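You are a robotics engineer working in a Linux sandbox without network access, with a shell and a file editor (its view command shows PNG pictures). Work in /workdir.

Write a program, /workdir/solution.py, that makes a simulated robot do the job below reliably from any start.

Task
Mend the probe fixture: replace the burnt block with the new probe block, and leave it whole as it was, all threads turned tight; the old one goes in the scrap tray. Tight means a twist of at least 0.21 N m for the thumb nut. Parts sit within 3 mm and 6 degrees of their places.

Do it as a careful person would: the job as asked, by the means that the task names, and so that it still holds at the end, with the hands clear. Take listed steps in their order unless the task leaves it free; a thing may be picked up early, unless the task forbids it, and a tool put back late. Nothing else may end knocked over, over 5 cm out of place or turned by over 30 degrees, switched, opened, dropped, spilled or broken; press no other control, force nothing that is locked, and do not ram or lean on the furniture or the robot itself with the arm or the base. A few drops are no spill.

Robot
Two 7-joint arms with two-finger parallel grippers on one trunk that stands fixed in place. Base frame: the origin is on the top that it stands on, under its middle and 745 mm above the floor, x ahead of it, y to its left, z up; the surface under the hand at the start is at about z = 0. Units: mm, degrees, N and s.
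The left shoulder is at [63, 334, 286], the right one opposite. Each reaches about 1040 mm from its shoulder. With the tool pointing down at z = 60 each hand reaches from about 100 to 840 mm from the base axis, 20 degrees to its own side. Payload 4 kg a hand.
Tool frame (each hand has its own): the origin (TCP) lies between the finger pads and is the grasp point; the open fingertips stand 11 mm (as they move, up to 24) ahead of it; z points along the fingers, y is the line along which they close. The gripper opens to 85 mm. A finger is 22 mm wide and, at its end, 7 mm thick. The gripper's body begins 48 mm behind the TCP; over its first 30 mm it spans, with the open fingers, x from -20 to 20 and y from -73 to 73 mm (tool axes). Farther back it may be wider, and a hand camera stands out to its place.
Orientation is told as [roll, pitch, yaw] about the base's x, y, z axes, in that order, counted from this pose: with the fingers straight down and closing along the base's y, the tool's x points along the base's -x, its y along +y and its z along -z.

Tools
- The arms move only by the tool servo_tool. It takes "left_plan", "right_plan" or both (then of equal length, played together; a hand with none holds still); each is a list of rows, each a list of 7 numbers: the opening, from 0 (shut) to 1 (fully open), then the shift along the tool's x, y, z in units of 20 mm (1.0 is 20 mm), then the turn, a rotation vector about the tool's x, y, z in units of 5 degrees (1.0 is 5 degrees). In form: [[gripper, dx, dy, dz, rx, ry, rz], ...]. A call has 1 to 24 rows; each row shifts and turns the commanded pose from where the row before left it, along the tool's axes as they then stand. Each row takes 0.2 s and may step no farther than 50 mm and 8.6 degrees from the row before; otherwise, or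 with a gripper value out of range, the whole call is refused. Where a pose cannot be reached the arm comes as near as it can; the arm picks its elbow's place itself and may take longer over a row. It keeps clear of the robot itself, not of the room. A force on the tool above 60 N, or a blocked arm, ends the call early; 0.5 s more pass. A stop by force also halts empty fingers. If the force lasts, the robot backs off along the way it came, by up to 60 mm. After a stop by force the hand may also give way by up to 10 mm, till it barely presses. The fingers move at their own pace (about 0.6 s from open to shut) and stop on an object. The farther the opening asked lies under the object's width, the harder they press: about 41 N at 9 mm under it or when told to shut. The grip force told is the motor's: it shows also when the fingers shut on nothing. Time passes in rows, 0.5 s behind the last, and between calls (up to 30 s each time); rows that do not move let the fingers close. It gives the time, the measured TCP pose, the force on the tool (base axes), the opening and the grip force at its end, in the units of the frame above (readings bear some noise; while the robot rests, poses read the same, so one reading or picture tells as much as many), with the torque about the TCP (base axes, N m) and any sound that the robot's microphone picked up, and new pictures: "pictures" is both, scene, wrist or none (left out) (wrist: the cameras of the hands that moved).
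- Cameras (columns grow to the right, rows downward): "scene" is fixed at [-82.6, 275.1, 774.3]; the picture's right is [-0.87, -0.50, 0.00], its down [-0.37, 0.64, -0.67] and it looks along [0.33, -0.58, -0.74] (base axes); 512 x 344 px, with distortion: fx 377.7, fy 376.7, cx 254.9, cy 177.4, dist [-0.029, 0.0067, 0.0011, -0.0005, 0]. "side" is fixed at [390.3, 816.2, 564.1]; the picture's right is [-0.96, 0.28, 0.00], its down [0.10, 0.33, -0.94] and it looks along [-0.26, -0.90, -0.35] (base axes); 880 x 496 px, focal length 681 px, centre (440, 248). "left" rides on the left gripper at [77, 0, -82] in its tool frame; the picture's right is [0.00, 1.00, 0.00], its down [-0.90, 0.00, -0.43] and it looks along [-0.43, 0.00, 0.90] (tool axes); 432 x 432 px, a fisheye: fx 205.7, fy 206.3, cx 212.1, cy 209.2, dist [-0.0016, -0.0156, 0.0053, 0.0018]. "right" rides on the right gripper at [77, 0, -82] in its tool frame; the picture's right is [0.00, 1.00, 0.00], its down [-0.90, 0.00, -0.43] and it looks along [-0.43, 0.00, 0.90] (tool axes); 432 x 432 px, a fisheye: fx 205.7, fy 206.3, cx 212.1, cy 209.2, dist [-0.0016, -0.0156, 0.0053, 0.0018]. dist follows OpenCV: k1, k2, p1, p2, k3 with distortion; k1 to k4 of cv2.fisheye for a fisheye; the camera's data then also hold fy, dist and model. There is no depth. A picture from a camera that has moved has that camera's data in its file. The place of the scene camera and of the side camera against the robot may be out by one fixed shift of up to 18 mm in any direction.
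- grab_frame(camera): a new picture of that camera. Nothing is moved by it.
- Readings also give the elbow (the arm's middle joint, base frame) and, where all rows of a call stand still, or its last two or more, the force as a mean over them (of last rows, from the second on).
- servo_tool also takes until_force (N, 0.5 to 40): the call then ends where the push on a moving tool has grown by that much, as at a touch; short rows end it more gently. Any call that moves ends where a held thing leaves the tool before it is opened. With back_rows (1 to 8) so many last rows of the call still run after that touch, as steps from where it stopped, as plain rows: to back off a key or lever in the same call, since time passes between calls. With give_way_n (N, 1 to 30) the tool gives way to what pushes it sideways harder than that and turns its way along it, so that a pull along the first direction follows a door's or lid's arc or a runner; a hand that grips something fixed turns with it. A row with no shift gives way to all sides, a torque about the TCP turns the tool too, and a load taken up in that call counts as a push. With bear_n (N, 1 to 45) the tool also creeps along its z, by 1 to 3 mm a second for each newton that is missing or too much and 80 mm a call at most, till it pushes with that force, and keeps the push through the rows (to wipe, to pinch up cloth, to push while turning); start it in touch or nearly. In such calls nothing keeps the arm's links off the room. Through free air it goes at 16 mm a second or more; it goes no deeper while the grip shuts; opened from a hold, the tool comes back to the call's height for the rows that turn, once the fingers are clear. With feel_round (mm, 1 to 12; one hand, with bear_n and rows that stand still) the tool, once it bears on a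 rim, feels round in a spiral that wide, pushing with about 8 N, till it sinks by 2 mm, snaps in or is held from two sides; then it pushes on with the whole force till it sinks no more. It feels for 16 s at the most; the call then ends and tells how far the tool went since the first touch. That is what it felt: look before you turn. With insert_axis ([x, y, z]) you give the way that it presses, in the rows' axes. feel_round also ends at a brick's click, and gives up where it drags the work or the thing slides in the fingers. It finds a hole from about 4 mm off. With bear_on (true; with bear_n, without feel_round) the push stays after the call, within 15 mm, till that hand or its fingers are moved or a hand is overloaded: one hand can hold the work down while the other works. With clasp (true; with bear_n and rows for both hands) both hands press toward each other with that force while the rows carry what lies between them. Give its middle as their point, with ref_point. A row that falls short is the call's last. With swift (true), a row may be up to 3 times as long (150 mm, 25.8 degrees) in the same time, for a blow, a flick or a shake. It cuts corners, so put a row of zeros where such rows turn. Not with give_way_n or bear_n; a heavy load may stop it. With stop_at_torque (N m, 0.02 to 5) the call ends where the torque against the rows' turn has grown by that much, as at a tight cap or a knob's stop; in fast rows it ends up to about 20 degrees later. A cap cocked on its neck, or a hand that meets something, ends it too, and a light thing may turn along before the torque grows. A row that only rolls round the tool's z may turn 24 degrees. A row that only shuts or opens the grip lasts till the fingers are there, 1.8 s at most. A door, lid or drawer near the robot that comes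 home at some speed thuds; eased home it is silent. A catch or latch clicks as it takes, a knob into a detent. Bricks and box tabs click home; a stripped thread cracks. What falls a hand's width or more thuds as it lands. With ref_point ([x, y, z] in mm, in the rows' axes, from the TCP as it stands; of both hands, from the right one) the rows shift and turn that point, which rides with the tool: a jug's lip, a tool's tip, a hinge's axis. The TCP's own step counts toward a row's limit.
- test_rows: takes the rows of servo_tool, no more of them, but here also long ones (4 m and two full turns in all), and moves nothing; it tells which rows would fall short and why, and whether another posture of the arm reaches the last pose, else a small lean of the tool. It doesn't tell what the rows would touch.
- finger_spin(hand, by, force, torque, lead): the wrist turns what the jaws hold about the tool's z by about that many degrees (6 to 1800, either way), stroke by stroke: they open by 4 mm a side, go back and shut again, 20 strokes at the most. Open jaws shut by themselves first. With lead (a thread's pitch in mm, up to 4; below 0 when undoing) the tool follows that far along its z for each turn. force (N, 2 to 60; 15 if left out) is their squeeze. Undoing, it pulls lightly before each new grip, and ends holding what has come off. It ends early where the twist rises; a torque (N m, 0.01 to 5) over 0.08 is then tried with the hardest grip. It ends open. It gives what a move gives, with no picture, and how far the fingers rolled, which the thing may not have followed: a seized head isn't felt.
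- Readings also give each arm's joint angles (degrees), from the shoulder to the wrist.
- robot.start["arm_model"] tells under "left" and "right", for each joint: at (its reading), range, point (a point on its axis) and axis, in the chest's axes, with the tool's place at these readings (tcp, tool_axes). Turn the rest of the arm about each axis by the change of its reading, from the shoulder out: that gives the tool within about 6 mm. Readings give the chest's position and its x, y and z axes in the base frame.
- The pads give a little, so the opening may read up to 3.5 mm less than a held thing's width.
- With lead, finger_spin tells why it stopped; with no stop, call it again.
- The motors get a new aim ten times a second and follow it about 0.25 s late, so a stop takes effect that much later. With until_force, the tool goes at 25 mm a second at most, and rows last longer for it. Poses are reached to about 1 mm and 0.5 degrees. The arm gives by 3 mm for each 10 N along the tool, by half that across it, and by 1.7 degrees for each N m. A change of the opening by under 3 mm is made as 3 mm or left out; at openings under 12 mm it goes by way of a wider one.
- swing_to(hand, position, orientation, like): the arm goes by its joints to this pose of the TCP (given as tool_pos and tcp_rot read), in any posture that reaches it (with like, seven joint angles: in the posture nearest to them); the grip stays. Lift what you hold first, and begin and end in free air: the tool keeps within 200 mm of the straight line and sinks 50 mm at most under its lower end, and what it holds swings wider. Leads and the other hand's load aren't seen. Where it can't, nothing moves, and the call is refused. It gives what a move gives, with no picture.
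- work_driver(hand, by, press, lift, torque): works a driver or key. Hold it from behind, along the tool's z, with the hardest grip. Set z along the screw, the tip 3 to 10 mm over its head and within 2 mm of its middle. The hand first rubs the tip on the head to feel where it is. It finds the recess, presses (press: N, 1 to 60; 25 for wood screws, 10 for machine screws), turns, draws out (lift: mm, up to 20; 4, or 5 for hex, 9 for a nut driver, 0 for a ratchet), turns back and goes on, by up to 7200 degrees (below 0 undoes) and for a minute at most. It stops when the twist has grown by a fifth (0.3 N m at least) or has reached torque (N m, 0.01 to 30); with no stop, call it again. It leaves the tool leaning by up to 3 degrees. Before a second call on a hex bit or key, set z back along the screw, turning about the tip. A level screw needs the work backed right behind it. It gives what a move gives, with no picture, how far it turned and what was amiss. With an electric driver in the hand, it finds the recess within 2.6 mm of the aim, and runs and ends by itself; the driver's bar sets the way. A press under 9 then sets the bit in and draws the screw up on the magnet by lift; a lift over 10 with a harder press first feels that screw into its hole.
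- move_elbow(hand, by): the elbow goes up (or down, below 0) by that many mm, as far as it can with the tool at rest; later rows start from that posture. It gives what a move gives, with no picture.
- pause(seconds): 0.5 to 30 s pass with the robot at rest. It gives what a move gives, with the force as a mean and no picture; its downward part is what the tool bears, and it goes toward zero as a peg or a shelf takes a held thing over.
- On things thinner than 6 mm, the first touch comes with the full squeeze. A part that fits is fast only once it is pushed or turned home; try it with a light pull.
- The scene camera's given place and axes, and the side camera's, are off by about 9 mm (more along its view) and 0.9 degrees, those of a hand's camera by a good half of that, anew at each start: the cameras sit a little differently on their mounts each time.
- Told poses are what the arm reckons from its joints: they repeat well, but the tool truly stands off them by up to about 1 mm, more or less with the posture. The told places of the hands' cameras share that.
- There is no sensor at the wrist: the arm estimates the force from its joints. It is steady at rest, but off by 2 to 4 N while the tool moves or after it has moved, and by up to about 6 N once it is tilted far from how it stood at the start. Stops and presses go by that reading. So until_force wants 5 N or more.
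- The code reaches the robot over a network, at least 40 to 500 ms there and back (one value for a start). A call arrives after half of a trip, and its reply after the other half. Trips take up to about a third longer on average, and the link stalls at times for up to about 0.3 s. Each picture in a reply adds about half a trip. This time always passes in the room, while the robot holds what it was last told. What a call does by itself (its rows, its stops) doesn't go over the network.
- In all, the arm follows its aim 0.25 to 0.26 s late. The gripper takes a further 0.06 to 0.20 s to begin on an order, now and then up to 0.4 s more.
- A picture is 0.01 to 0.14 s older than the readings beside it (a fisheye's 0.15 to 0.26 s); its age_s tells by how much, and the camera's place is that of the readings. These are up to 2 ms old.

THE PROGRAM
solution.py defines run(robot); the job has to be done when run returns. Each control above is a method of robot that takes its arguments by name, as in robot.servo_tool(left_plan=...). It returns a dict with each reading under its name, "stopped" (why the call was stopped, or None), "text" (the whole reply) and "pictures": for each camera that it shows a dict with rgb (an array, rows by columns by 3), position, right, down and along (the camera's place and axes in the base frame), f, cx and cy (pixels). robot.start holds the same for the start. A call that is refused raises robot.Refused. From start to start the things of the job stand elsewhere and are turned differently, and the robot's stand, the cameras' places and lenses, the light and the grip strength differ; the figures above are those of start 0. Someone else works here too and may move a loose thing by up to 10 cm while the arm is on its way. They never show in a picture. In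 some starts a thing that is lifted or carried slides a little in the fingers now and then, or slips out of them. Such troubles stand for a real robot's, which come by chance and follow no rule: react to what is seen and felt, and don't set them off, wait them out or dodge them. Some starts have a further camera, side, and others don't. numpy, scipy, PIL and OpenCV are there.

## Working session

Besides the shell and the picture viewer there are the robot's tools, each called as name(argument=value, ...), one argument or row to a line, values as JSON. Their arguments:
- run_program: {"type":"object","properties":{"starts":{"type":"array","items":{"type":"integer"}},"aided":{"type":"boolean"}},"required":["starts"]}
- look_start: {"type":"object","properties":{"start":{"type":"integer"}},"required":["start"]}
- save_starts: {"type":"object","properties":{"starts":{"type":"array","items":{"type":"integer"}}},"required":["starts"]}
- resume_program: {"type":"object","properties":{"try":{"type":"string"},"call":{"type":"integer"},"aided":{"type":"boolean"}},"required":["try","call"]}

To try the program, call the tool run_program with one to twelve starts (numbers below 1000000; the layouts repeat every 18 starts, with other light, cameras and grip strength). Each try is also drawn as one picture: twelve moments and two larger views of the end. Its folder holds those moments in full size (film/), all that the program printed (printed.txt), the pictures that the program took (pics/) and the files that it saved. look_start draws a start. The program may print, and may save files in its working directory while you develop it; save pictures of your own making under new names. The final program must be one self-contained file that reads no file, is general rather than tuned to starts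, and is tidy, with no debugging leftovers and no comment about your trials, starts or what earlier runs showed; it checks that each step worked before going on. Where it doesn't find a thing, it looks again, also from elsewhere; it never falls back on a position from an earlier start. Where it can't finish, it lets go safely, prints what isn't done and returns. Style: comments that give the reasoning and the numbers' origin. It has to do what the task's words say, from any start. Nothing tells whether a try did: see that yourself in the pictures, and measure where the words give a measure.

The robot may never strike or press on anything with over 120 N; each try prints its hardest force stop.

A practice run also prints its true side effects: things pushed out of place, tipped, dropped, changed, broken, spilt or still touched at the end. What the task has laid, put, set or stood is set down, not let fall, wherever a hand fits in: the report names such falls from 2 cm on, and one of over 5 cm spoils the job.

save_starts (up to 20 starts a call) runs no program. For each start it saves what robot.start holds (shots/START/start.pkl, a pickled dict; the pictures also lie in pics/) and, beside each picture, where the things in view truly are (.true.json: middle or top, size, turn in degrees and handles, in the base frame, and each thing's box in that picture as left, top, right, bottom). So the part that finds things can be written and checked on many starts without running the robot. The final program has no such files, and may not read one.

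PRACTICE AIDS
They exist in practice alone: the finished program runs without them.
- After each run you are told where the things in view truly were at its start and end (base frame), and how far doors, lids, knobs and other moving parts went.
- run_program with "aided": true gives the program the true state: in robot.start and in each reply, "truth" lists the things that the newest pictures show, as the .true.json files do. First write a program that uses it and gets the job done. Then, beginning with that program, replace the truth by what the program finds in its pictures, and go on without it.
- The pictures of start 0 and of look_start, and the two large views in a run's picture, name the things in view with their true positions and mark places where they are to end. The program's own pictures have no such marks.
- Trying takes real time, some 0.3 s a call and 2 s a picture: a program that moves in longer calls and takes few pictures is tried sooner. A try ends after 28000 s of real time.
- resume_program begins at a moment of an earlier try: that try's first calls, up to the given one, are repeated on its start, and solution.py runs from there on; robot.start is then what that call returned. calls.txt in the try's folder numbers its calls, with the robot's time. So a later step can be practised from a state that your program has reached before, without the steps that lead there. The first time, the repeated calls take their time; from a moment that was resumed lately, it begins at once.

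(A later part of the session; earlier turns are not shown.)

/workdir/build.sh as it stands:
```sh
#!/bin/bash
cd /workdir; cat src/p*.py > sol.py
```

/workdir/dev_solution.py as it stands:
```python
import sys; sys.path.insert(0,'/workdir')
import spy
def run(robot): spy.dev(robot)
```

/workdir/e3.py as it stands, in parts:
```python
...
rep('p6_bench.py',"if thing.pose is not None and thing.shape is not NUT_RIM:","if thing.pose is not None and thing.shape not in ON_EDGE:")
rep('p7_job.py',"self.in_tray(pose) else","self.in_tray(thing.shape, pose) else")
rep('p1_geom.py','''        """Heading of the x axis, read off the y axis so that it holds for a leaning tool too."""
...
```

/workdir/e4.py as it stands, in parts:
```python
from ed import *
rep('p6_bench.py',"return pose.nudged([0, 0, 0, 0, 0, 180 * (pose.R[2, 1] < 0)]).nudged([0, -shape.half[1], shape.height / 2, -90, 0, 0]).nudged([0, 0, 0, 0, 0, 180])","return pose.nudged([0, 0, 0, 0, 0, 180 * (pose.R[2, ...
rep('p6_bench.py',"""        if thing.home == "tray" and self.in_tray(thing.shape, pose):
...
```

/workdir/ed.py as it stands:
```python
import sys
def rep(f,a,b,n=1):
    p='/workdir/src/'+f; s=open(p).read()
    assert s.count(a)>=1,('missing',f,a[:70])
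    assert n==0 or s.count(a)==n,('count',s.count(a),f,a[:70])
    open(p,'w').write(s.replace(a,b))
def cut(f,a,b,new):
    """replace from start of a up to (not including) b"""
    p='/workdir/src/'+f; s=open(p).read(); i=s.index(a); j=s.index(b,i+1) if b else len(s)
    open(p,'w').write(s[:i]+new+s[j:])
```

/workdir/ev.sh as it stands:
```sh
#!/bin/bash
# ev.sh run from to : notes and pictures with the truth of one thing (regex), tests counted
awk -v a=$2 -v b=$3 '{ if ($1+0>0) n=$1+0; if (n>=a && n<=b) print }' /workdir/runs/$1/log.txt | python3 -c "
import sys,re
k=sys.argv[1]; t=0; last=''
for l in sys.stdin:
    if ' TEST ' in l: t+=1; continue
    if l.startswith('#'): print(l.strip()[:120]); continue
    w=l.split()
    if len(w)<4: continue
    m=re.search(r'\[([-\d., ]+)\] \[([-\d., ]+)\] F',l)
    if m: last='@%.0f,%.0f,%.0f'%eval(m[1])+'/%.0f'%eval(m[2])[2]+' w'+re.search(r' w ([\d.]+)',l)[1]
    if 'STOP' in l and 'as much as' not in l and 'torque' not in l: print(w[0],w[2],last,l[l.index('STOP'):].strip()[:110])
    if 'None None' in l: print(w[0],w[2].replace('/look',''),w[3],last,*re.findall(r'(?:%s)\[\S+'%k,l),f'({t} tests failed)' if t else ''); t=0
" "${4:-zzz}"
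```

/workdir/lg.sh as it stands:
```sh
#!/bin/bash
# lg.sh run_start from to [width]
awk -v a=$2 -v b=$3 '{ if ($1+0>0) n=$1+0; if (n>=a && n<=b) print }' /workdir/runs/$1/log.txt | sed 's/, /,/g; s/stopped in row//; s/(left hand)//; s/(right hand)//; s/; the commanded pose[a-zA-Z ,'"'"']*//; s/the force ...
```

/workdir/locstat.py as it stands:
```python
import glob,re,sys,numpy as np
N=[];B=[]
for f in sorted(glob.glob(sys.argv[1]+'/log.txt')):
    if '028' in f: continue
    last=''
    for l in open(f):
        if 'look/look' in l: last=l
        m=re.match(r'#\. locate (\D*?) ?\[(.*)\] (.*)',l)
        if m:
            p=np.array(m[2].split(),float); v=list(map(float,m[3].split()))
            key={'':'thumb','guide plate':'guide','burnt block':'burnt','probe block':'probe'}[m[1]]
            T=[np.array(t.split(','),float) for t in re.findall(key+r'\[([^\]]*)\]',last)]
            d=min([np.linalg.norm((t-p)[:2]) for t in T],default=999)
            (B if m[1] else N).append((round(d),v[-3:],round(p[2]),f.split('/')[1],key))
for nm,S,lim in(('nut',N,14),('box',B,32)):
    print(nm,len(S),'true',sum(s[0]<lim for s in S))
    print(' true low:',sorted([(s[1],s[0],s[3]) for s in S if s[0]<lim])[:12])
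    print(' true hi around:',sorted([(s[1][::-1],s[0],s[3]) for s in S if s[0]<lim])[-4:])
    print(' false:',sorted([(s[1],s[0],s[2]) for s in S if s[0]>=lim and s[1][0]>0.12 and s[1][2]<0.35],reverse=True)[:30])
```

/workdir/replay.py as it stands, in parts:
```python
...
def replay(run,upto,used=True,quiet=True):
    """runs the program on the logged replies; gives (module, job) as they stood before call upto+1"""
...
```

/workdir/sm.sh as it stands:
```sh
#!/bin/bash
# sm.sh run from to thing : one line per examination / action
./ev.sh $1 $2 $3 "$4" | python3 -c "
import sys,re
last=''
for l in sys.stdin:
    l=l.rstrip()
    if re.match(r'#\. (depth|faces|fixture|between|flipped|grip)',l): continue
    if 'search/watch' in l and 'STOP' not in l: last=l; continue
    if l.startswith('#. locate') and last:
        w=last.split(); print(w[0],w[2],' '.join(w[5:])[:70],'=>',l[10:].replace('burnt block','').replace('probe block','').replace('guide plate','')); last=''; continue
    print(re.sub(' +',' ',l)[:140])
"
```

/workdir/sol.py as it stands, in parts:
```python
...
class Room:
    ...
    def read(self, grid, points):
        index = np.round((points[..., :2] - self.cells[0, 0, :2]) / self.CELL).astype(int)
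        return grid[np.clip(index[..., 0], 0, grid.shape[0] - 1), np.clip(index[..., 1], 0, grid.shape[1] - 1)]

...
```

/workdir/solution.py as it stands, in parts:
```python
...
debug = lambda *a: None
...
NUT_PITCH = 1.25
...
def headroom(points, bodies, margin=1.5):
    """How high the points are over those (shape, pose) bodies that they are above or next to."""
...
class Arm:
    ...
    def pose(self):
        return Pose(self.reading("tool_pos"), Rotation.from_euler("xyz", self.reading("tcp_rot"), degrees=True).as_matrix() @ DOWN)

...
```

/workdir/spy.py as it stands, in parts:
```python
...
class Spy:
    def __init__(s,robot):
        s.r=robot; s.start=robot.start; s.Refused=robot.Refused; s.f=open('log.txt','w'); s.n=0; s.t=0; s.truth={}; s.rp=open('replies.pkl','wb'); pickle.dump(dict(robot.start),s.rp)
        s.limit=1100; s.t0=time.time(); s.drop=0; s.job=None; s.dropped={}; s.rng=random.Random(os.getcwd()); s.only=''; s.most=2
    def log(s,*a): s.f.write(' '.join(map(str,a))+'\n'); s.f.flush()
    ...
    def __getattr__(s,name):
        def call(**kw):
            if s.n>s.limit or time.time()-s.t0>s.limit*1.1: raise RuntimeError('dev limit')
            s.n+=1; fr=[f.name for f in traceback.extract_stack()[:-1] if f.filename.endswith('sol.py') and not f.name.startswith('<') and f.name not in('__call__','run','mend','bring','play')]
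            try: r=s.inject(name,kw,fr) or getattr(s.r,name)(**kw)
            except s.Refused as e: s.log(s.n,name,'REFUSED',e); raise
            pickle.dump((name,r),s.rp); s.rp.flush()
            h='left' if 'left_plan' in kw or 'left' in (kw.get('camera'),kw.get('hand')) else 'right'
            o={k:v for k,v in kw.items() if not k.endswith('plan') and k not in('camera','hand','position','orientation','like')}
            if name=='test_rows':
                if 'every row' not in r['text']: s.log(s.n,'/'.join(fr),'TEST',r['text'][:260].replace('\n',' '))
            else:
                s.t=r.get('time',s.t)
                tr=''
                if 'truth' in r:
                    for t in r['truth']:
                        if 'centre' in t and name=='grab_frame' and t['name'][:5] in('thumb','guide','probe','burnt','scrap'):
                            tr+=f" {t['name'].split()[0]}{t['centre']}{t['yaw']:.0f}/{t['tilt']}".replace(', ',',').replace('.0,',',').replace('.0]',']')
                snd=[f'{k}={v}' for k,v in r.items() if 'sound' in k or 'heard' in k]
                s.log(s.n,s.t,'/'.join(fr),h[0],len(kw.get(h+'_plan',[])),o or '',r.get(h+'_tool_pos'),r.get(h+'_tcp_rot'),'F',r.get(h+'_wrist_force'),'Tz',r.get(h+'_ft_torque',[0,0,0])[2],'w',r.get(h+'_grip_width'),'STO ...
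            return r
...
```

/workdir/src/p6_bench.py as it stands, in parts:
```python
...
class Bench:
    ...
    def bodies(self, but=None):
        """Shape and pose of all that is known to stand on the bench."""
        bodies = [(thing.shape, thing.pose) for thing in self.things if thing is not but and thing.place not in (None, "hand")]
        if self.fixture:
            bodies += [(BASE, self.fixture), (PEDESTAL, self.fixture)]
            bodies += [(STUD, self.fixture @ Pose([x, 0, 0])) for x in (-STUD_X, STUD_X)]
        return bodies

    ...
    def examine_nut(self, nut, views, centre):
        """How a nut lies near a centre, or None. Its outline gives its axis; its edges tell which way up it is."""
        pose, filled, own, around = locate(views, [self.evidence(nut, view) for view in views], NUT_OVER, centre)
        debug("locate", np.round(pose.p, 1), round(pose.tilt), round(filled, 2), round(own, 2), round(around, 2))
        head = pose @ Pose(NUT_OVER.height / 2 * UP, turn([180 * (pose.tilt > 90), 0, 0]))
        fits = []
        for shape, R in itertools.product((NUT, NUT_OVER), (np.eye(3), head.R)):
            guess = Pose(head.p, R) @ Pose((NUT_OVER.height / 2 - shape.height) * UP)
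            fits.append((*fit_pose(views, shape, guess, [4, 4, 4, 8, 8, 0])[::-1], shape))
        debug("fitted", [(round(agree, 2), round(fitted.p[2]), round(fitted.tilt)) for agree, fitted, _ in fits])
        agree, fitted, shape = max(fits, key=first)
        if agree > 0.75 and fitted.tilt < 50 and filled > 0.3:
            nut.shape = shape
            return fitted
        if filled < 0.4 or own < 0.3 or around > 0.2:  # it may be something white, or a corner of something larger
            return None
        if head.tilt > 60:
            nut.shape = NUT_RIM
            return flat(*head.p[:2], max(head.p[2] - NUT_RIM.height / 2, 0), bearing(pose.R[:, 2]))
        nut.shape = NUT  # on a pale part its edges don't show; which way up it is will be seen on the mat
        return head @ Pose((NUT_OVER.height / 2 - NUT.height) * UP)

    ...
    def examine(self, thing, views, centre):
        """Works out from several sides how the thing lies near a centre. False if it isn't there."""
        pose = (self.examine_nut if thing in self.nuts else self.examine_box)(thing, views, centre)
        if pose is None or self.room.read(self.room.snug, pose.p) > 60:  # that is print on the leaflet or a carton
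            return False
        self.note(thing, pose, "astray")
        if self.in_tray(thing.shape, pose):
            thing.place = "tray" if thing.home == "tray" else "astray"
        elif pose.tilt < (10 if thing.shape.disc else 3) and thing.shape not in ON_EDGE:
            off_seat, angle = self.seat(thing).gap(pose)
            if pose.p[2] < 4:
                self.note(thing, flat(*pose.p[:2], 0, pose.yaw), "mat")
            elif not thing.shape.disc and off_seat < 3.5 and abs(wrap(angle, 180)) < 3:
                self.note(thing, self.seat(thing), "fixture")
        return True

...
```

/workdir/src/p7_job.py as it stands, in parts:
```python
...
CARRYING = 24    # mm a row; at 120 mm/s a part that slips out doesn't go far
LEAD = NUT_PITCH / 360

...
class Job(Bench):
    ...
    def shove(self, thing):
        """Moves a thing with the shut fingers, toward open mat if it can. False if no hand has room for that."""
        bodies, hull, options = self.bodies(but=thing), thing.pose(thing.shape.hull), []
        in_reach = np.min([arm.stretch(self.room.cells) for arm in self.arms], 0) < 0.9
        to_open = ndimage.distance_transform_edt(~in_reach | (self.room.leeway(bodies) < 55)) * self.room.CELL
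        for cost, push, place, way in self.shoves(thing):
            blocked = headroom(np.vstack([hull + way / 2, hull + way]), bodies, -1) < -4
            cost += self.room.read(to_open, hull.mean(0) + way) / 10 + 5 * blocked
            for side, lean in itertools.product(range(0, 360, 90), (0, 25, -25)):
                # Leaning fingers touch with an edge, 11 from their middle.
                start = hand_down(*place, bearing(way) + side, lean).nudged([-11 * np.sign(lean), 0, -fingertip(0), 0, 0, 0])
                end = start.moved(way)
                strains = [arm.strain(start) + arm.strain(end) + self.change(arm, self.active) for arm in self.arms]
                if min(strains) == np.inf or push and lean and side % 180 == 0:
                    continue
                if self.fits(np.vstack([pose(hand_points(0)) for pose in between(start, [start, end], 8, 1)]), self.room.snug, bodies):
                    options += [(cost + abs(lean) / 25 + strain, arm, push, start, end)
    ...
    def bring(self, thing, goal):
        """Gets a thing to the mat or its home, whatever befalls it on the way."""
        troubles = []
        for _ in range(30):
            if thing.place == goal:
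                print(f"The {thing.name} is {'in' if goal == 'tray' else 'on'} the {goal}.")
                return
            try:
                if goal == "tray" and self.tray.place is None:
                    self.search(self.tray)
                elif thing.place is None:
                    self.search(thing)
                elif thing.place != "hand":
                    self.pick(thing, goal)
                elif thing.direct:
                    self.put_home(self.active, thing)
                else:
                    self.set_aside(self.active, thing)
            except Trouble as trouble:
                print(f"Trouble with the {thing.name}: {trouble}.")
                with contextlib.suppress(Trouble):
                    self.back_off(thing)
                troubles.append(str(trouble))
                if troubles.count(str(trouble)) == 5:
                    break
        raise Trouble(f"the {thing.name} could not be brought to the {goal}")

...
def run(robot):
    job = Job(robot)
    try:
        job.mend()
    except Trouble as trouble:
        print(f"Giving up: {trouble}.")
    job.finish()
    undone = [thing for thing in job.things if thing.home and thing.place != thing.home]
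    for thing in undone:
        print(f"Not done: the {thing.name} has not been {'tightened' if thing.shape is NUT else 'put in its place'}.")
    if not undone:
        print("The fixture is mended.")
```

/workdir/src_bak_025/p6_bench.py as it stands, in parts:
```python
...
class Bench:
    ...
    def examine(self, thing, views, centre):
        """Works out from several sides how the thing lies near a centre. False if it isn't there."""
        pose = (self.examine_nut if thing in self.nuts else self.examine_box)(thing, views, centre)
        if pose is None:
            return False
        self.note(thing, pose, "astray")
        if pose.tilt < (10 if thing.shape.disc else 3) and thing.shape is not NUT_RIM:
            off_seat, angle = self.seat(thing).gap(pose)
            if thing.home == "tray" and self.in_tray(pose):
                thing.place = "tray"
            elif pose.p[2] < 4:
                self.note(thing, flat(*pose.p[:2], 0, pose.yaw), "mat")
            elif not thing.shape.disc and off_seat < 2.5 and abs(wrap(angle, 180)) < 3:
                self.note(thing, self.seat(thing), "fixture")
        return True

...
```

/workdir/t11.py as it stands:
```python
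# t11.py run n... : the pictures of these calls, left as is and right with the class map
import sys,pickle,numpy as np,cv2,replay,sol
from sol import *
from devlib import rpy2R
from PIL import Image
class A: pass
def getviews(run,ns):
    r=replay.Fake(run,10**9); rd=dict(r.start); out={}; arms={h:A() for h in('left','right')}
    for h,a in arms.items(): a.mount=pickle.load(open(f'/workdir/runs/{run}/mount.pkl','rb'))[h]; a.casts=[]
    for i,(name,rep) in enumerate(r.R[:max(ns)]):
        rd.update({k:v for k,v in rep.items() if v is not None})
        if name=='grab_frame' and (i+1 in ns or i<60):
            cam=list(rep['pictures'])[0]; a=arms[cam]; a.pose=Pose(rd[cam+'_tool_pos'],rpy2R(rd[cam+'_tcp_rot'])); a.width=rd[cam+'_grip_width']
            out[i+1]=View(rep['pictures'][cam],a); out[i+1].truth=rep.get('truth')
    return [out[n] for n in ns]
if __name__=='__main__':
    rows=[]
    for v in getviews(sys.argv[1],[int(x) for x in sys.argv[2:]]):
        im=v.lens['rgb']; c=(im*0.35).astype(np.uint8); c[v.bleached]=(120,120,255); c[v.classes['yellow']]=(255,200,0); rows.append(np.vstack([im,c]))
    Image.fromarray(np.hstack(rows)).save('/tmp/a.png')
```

```bash
cd /workdir; python3 locstat.py 'runs/02[79]*' | tail -4; grep -n "DROP" runs/029_start9/log.txt | tail -2; ./sm.sh 029_start9 330 700 burnt | head -70
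```

```text
box 1024 true 742
 true low: [([0.25, 0.51, 0.29], 25, '027_start6'), ([0.25, 0.62, 0.3], 21, '027_start6'), ([0.27, 0.64, 0.05], 9, '027_start9'), ([0.43, 0.72, 0.0], 4, '027_start8'), ([0.44, 0.92, 0.03], 2, '029_start1'), ([0.45, 0.9, 0.07], 1, '029_start1'), ([0.46, 0.91, 0.03], 1, '029_start1'), ([0.47, 0.91, 0.05], 1, '027_start9'), ([0.47, 0.94, 0.06], 16, '027_start9'), ([0.49, 0.95, 0.18], 14, '027_start0'), ([0.52, 0.89, 0.02], 1, '027_start9'), ([0.54, 0.88, 0.08], 5, '029_start9')]
 true hi around: [([0.22, 0.94, 0.91], 19, '029_start4'), ([0.28, 0.92, 0.86], 19, '029_start4'), ([0.29, 0.51, 0.25], 25, '027_start6'), ([0.3, 0.62, 0.25], 21, '027_start6')]
 false: [([0.86, 0.91, 0.33], 34, 1), ([0.75, 0.95, 0.28], 32, 2), ([0.66, 0.91, 0.15], 431, 19), ([0.56, 0.97, 0.25], 443, 4), ([0.41, 0.87, 0.19], 435, 7), ([0.36, 0.4, 0.33], 661, 96), ([0.36, 0.35, 0.33], 679, 84), ([0.35, 0.72, 0.09], 810, 12), ([0.35, 0.33, 0.33], 532, 86), ([0.33, 0.5, 0.18], 438, 84), ([0.31, 0.34, 0.28], 666, 82), ([0.3, 0.89, 0.02], 382, 80), ([0.3, 0.78, 0.19], 401, 60), ([0.29, 0.69, 0.09], 826, 16), ([0.27, 0.68, 0.18], 455, 35), ([0.26, 0.85, 0.07], 823, 24), ([0.26, 0.69, 0.19], 454, 32), ([0.21, 0.86, 0.17], 366, 85), ([0.2, 0.92, 0.16], 392, 82), ([0.18, 0.61, 0.25], 822, 19), ([0.13, 0.49, 0.03], 516, 68), ([0.13, 0.49, 0.02], 519, 67)]
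208:#. DROP 1 [187. 100.  91.]
256:#. DROP 2 [153.  36.  98.]
337 r burnt[245,12,15]-99/135 =>  [141.    8.1  71.9] -98 78 -0.05 0.26 0.02
352 r burnt[245,12,15]-99/135 =>  [-167.5  242.8   20.7] 61 52 1.07 1.0 0.98
374 r burnt[245,12,15]-99/135 =>  [245.1  15.3  12. ] 81 41 0.64 0.96 0.0
390 r burnt[245,12,15]-99/135 =>  [  99.9 -324.2   85.4] 19 78 0.21 0.86 0.17
#. fitted [ 90.8 -337. 89.8] 27 74.5 0.02
404 r burnt[245,12,15]-99/135 =>  [ 101.7 -342.    79.5] 47 93 0.3 0.89 0.02
## Trouble with the burnt block: no hand can get at the burnt block.
#. review scrap tray [ 215. -309. 0.] [ 213. -314. 0.]
418 r burnt[245,12,15]-99/135 =>  [ 193.5 -313.6   94.9] 93 60 -0.14 0.01 0.01
427 r burnt[245,12,15]-99/135 =>  [-134.9 -117.2    0.8] 95 1 0.95 0.99 0.77
436 r burnt[245,12,15]-99/135 =>  [244.4  13.7  12.5] 81 42 0.83 0.99 0.0
451 r burnt[245,12,15]-99/135 =>  [141.8  12.6  72.2] 81 76 -0.05 0.26 0.05
465 r burnt[245,12,15]-99/135 =>  [  24.7 -193.    72.7] 57 47 -0.09 0.15 0.15
476 r burnt[245,12,15]-99/135 =>  [-156.7 -209.8    4.5] -54 3 0.65 0.9 0.69
522 r burnt[245,12,15]-99/135 (32 tests failed) =>  [-161.9  -71.9   50.1] 14 42 0.72 0.98 0.61
570 r burnt[245,12,15]-99/135 (32 tests failed) =>  [-160.4  -70.6   52. ] 11 42 0.72 0.97 0.6
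584 r burnt[245,12,15]-99/135 =>  [ 292.7 -241.3   79.3] 93 75 -0.13 0.01 0.01
593 r burnt[245,12,15]-99/135 =>  [244.   10.   12.2] -98 41 0.7 0.97 0.0
603 r burnt[245,12,15]-99/135 =>  [-132.7  248.3   17.8] 94 16 0.83 1.0 0.82
652 r burnt[245,12,15]-99/135 (32 tests failed) =>  [-164.7  -52.8   32.4] -38 27 0.99 1.0 0.8
698 r burnt[245,12,15]-99/135 (32 tests failed) =>  [-165.   -59.7   40.7] -26 33 1.0 0.99 0.78
```

```bash
cd /workdir; ./lg.sh 029_start9 256 336 170 | grep -v "look/look\|TEST" | cut -c1-170 | tail -50;  ./lg.sh 029_start9 374 374 250
```

```text
256 541.3 back_off/rise/follow r 2  [152.3,36.6,124.7] [-0.1,0.0,-87.9] F [-1.2,-0.4,0.0] Tz -0.18 w 46.3  
258 543.3 search/watch/follow r 4  [153.2,21.7,215.4] [0.0,-0.1,-90.2] F [-1.5,-0.6,-0.8] Tz -0.08 w 46.3  
261 545.8 search/watch/follow r 3  [197.3,-18.1,154.6] [-0.2,0.1,-90.1] F [-1.0,0.0,-0.7] Tz 0.15 w 46.3  
264 549.9 search/watch/follow r 13  [126.6,52.6,154.9] [0.0,-0.2,179.9] F [-0.7,-0.6,0.2] Tz 0.18 w 46.3  
267 556.2 search/watch/follow r 24  [126.7,51.9,155.0] [0.2,0.1,0.3] F [-1.1,0.0,0.2] Tz -0.01 w 46.3  
268 557.2 search/watch/follow r 1  [127.1,52.1,154.9] [0.2,0.1,0.2] F [-1.4,0.1,0.2] Tz 0.01 w 46.3  
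#. locate burnt block [196.4 -52.   21.4] 80 41 0.54 0.88 0.08
#. faces [(41,np.float64(0.024)),(139,np.float64(0.035))]
271 569.1 pick/approach/use/retire/follow r 24  [290.2,-300.1,371.0] [-0.3,0.2,-179.9] F [-1.7,-0.3,0.3] Tz 0.01 w 27.2  
272 570.1 pick/approach/use/retire/follow r 1  [290.0,-299.7,370.7] [-0.1,0.2,-179.7] F [-1.9,-0.1,0.4] Tz 0.02 w 27.2  
273 572.3 pick/approach/use/park r 0  [199.9,-462.0,484.2] [-0.1,-0.2,154.4] F [-0.2,-0.5,-0.8] Tz -0.04 w 27.2  
275 583.4 pick/shove/follow r 22  [195.6,-4.0,91.7] [0.3,-0.2,-100.6] F [-0.9,0.0,-0.8] Tz 0.11 w 0.0  
276 585.8 pick/shove/feel_to r 8 {'until_force': 6} [195.9,-4.0,62.9] [0.4,-0.1,-100.6] F [-0.4,-0.4,-0.2] Tz 0.09 w 0.0  
277 587.2 pick/shove/rise/follow r 3  [195.4,-4.2,123.9] [0.2,-0.1,-100.6] F [-1.3,-0.7,-0.2] Tz -0.03 w 0.0  
279 589.3 search/watch/follow r 4  [216.7,-55.6,214.2] [-0.2,0.0,-119.8] F [-1.0,-0.5,-1.0] Tz -0.01 w 0.0  
282 592.1 search/watch/follow r 5  [134.5,-50.7,154.2] [0.3,-0.1,-90.1] F [-0.9,0.3,-0.5] Tz -0.04 w 0.0  
285 597.0 search/watch/follow r 17  [205.1,89.8,154.0] [0.1,-0.1,149.8] F [-1.4,-0.6,-1.3] Tz 0.0 w 0.0  
288 603.4 search/watch/follow r 24  [204.4,28.0,154.6] [0.0,0.2,-23.3] F [-1.1,0.4,-1.1] Tz 0.01 w 0.0  
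289 604.9 search/watch/follow r 4  [204.8,20.3,154.4] [0.2,0.0,0.3] F [-1.1,0.1,-0.8] Tz 0.0 w 0.0  
#. locate burnt block [199.1 -48.9  11.8] 78 40 0.85 0.99 0.0
#. faces [(40,np.float64(0.023)),(140,np.float64(0.035))]
292 612.2 pick/shove/follow r 17  [199.9,2.3,77.0] [-0.2,0.1,-101.4] F [-0.9,0.1,0.1] Tz 0.1 w 0.0  
293 614.4 pick/shove/feel_to r 8 {'until_force': 6} [198.3,1.6,59.6] [-0.3,0.0,-101.8] F [-3.0,-0.3,0.8] Tz -0.06 w 0.0 STOP  7 : force
294 618.0 pick/shove/press r 14 {'bear_n': 8} [214.4,70.8,35.2] [-0.2,0.0,-101.8] F [-1.0,-0.1,-0.7] Tz -0.1 w 0.0  
295 619.0 pick/shove/press/feel_to r 1 {'until_force': 5} [214.0,70.3,32.6] [-0.2,0.0,-101.8] F [-0.7,-0.4,-0.5] Tz -0.1 w 0.0  
296 620.6 pick/shove/rise/follow r 4  [213.8,70.4,126.0] [-0.2,0.1,-101.9] F [-1.5,0.1,-1.4] Tz -0.01 w 0.0  
298 622.9 search/watch/follow r 5  [218.5,-53.3,215.9] [0.2,0.3,-120.0] F [-0.4,0.5,-0.2] Tz 0.13 w 0.0  
301 625.7 search/watch/follow r 5  [140.4,-28.1,155.0] [0.1,0.0,-89.9] F [-0.3,-0.5,-0.9] Tz 0.01 w 0.0  
304 630.7 search/watch/follow r 17  [209.9,112.3,155.1] [-0.1,0.1,150.2] F [-1.0,0.4,-0.2] Tz 0.0 w 0.0  
307 637.1 search/watch/follow r 24  [210.5,49.8,155.2] [0.1,-0.1,-22.9] F [-0.5,0.4,-1.3] Tz -0.12 w 0.0  
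308 638.7 search/watch/follow r 4  [211.1,41.7,155.6] [0.2,-0.1,0.3] F [-0.8,-0.2,-0.8] Tz 0.08 w 0.0  
#. locate burnt block [206.2 -27.3  11.7] 68 41 0.82 0.99 0.0
#. faces [(41,np.float64(0.024)),(139,np.float64(0.035))]
311 643.8 pick/shove/follow r 6  [178.2,-70.2,77.6] [-0.1,-25.1,-21.7] F [-1.2,1.9,-0.4] Tz 0.24 w 0.0  
312 645.8 pick/shove/feel_to r 7 {'until_force': 6} [178.2,-69.5,63.1] [-0.2,-25.1,-21.6] F [-0.6,0.5,-0.7] Tz 0.12 w 0.0 STOP  6 : force
313 649.6 pick/shove/press r 15 {'bear_n': 8} [210.6,-7.1,49.7] [-0.3,-25.3,-21.7] F [-3.6,-1.0,5.4] Tz 0.07 w 0.0  
314 650.8 pick/shove/press/feel_to r 1 {'until_force': 5} [210.1,-7.0,49.2] [-0.2,-25.2,-21.6] F [-2.0,0.6,0.7] Tz 0.3 w 0.0 STOP  1 : force
315 652.3 pick/shove/rise/follow r 3  [210.8,-7.4,124.7] [-0.1,-25.1,-21.7] F [-0.9,1.1,-1.0] Tz -0.03 w 0.0  
317 654.9 search/watch/follow r 7  [226.1,-34.4,215.8] [0.0,0.2,-59.6] F [-1.9,-0.3,-1.0] Tz 0.0 w 0.0  
320 657.4 search/watch/follow r 3  [179.2,-56.6,154.9] [0.0,0.1,-60.1] F [-1.8,0.5,-0.6] Tz 0.06 w 0.0  
323 661.6 search/watch/follow r 13  [179.6,83.6,154.6] [-0.2,-0.3,-150.0] F [-0.7,-0.1,-0.3] Tz 0.0 w 0.0  
326 664.9 search/watch/follow r 9  [178.8,-56.0,155.1] [-0.4,-0.1,150.2] F [-1.1,0.9,-0.1] Tz 0.0 w 0.0  
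#. locate burnt block [245.   13.6  11.7] 81 41 0.84 0.99 0.0
#. faces [(41,np.float64(0.028)),(139,np.float64(0.035))]
329 669.6 search/watch/follow r 9  [54.8,50.0,154.3] [0.1,0.1,-150.0] F [-1.6,-0.6,-0.2] Tz 0.1 w 0.0  
332 674.6 search/watch/follow r 17  [195.1,51.0,155.1] [-0.1,0.0,-30.1] F [-2.5,-0.9,0.0] Tz 0.1 w 0.0  
335 681.0 search/watch/follow r 24  [195.3,50.5,155.3] [0.0,0.1,143.0] F [-0.8,0.7,-0.2] Tz 0.0 w 0.0  
336 682.6 search/watch/follow r 4  [195.1,50.5,155.1] [0.0,0.1,120.0] F [-1.6,0.3,-0.6] Tz 0.03 w 0.0  
374 734.0 search/watch/look/look r 0  None None F None Tz 0 w None   probe[73,166,15]47/0 guide[-32,-152,5]-90/0 thumb[32,-168,8]-141/0 thumb[112,-169,8]-167/0 burnt[245,12,15]-99/135 scrap[212,-315,20]-103/0
#. locate burnt block [245.1  15.3  12. ] 81 41 0.64 0.96 0.0
#. faces [(41,np.float64(0.028)),(139,np.float64(0.035))]
```

```bash
cd /workdir; python3 t11.py 029_start9 368 371 374 436; python3 - <<'E'
import replay,numpy as np
m,j=replay.replay('029_start9',374)
for y in (60,40,20,0,-20,-40):
    print(y,[int(j.room.read(j.room.snug,np.array([x,y,0.]))) for x in range(210,290,8)])
E
```

```text
diverged (123, 'test_rows')
60 [0, 0, 0, 0, 0, 0, 45, 46, 81, 104]
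40 [0, 0, 0, 0, 0, 45, 46, 69, 92, 116]
20 [0, 0, 0, 0, 0, 45, 58, 81, 104, 127]
0 [0, 0, 0, 0, 45, 46, 69, 92, 116, 139]
-20 [0, 0, 0, 0, 45, 46, 69, 92, 127, 150]
-40 [0, 0, 0, 45, 46, 69, 92, 116, 139, 162]Traceback (most recent call last):
  File "/workdir/t11.py", line 18, in <module>
    for v in getviews(sys.argv[1],[int(x) for x in sys.argv[2:]]):
             ~~~~~~~~^^^^^^^^^^^^^^^^^^^^^^^^^^^^^^^^^^^^^^^^^^^^
  File "/workdir/t11.py", line 15, in getviews
    return [out[n] for n in ns]
            ~~~^^^
KeyError: 368
```

View /tmp/a.png

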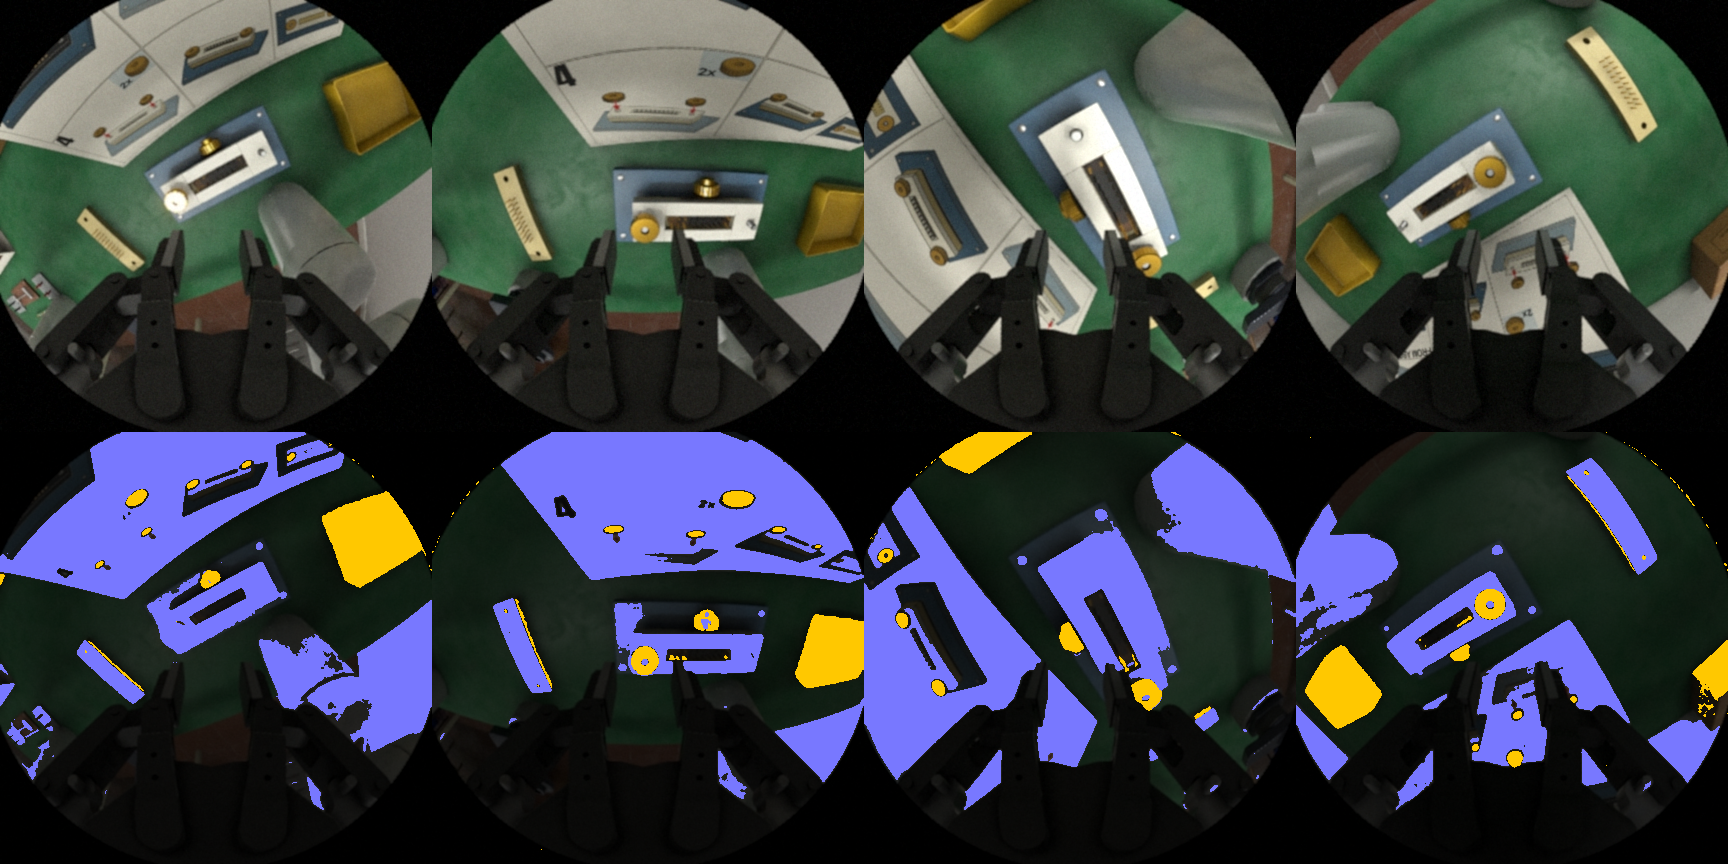

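```bash
cd /workdir; python3 - <<'E'
from ed import *
rep('p6_bench.py','''        if filled < 0.4 or own < 0.3 or around > 0.2:  # it may be something white, or a corner of something larger''',
'''        if filled < 0.2 or own < 0.3 or filled + own < 0.75 or around > 0.2:  # something white, or a corner of something larger''')
rep('p6_bench.py','''        if pose is None or self.room.read(self.room.snug, pose.p) > 60:  # that is print on the leaflet or a carton
            return False
''','''        if pose is None:
            return False
        hull = pose(thing.shape.hull)
        afloat = min(hull[:, 2].min(), headroom(hull, self.bodies(but=thing), 8)) > 15
        if afloat or self.room.read(self.room.snug, hull.mean(0)) > 60:  # that is print on the leaflet or a carton
            return False
''')
rep('p7_job.py','''            blocked = headroom(np.vstack([hull + way / 2, hull + way]), bodies, -1) < -4
            cost += self.room.read(to_open, hull.mean(0) + way) / 10 + 5 * blocked''',
'''            blocked = headroom(np.vstack([hull + way / 2, hull + way]), bodies, -1) < -4
            deeper = self.room.read(self.room.snug, hull + way).max() > self.room.read(self.room.snug, hull).max()
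            cost += self.room.read(to_open, hull.mean(0) + way) / 10 + 5 * blocked + 10 * deeper''')
rep('p7_job.py','''                if troubles.count(str(trouble)) == 5:''','''                if troubles.count(str(trouble)) == 5 or self.link.readings["time"] > PATIENCE:''')
rep('p7_job.py','''LEAD = NUT_PITCH / 360''','''PATIENCE = 2400  # s, three times what the job takes; a trouble after that ends it
LEAD = NUT_PITCH / 360''')
rep('p7_job.py','''    except Trouble as trouble:
        print(f"Giving up: {trouble}.")''','''    except Exception as trouble:  # whatever went wrong, the hands still have to let go and get clear
        print(f"Giving up: {trouble}.")''')
rep('p7_job.py','''        print(f"Giving up: {trouble}.")''','''        debug(__import__("traceback").format_exc())
        print(f"Giving up: {trouble}.")''')
E
./build.sh; cp dev_solution.py solution.py; sed -i 's/s.limit=1100/s.limit=1300/; s/s.limit\*1.1/s.limit*1.3/' spy.py
```

```text
(no output)
```

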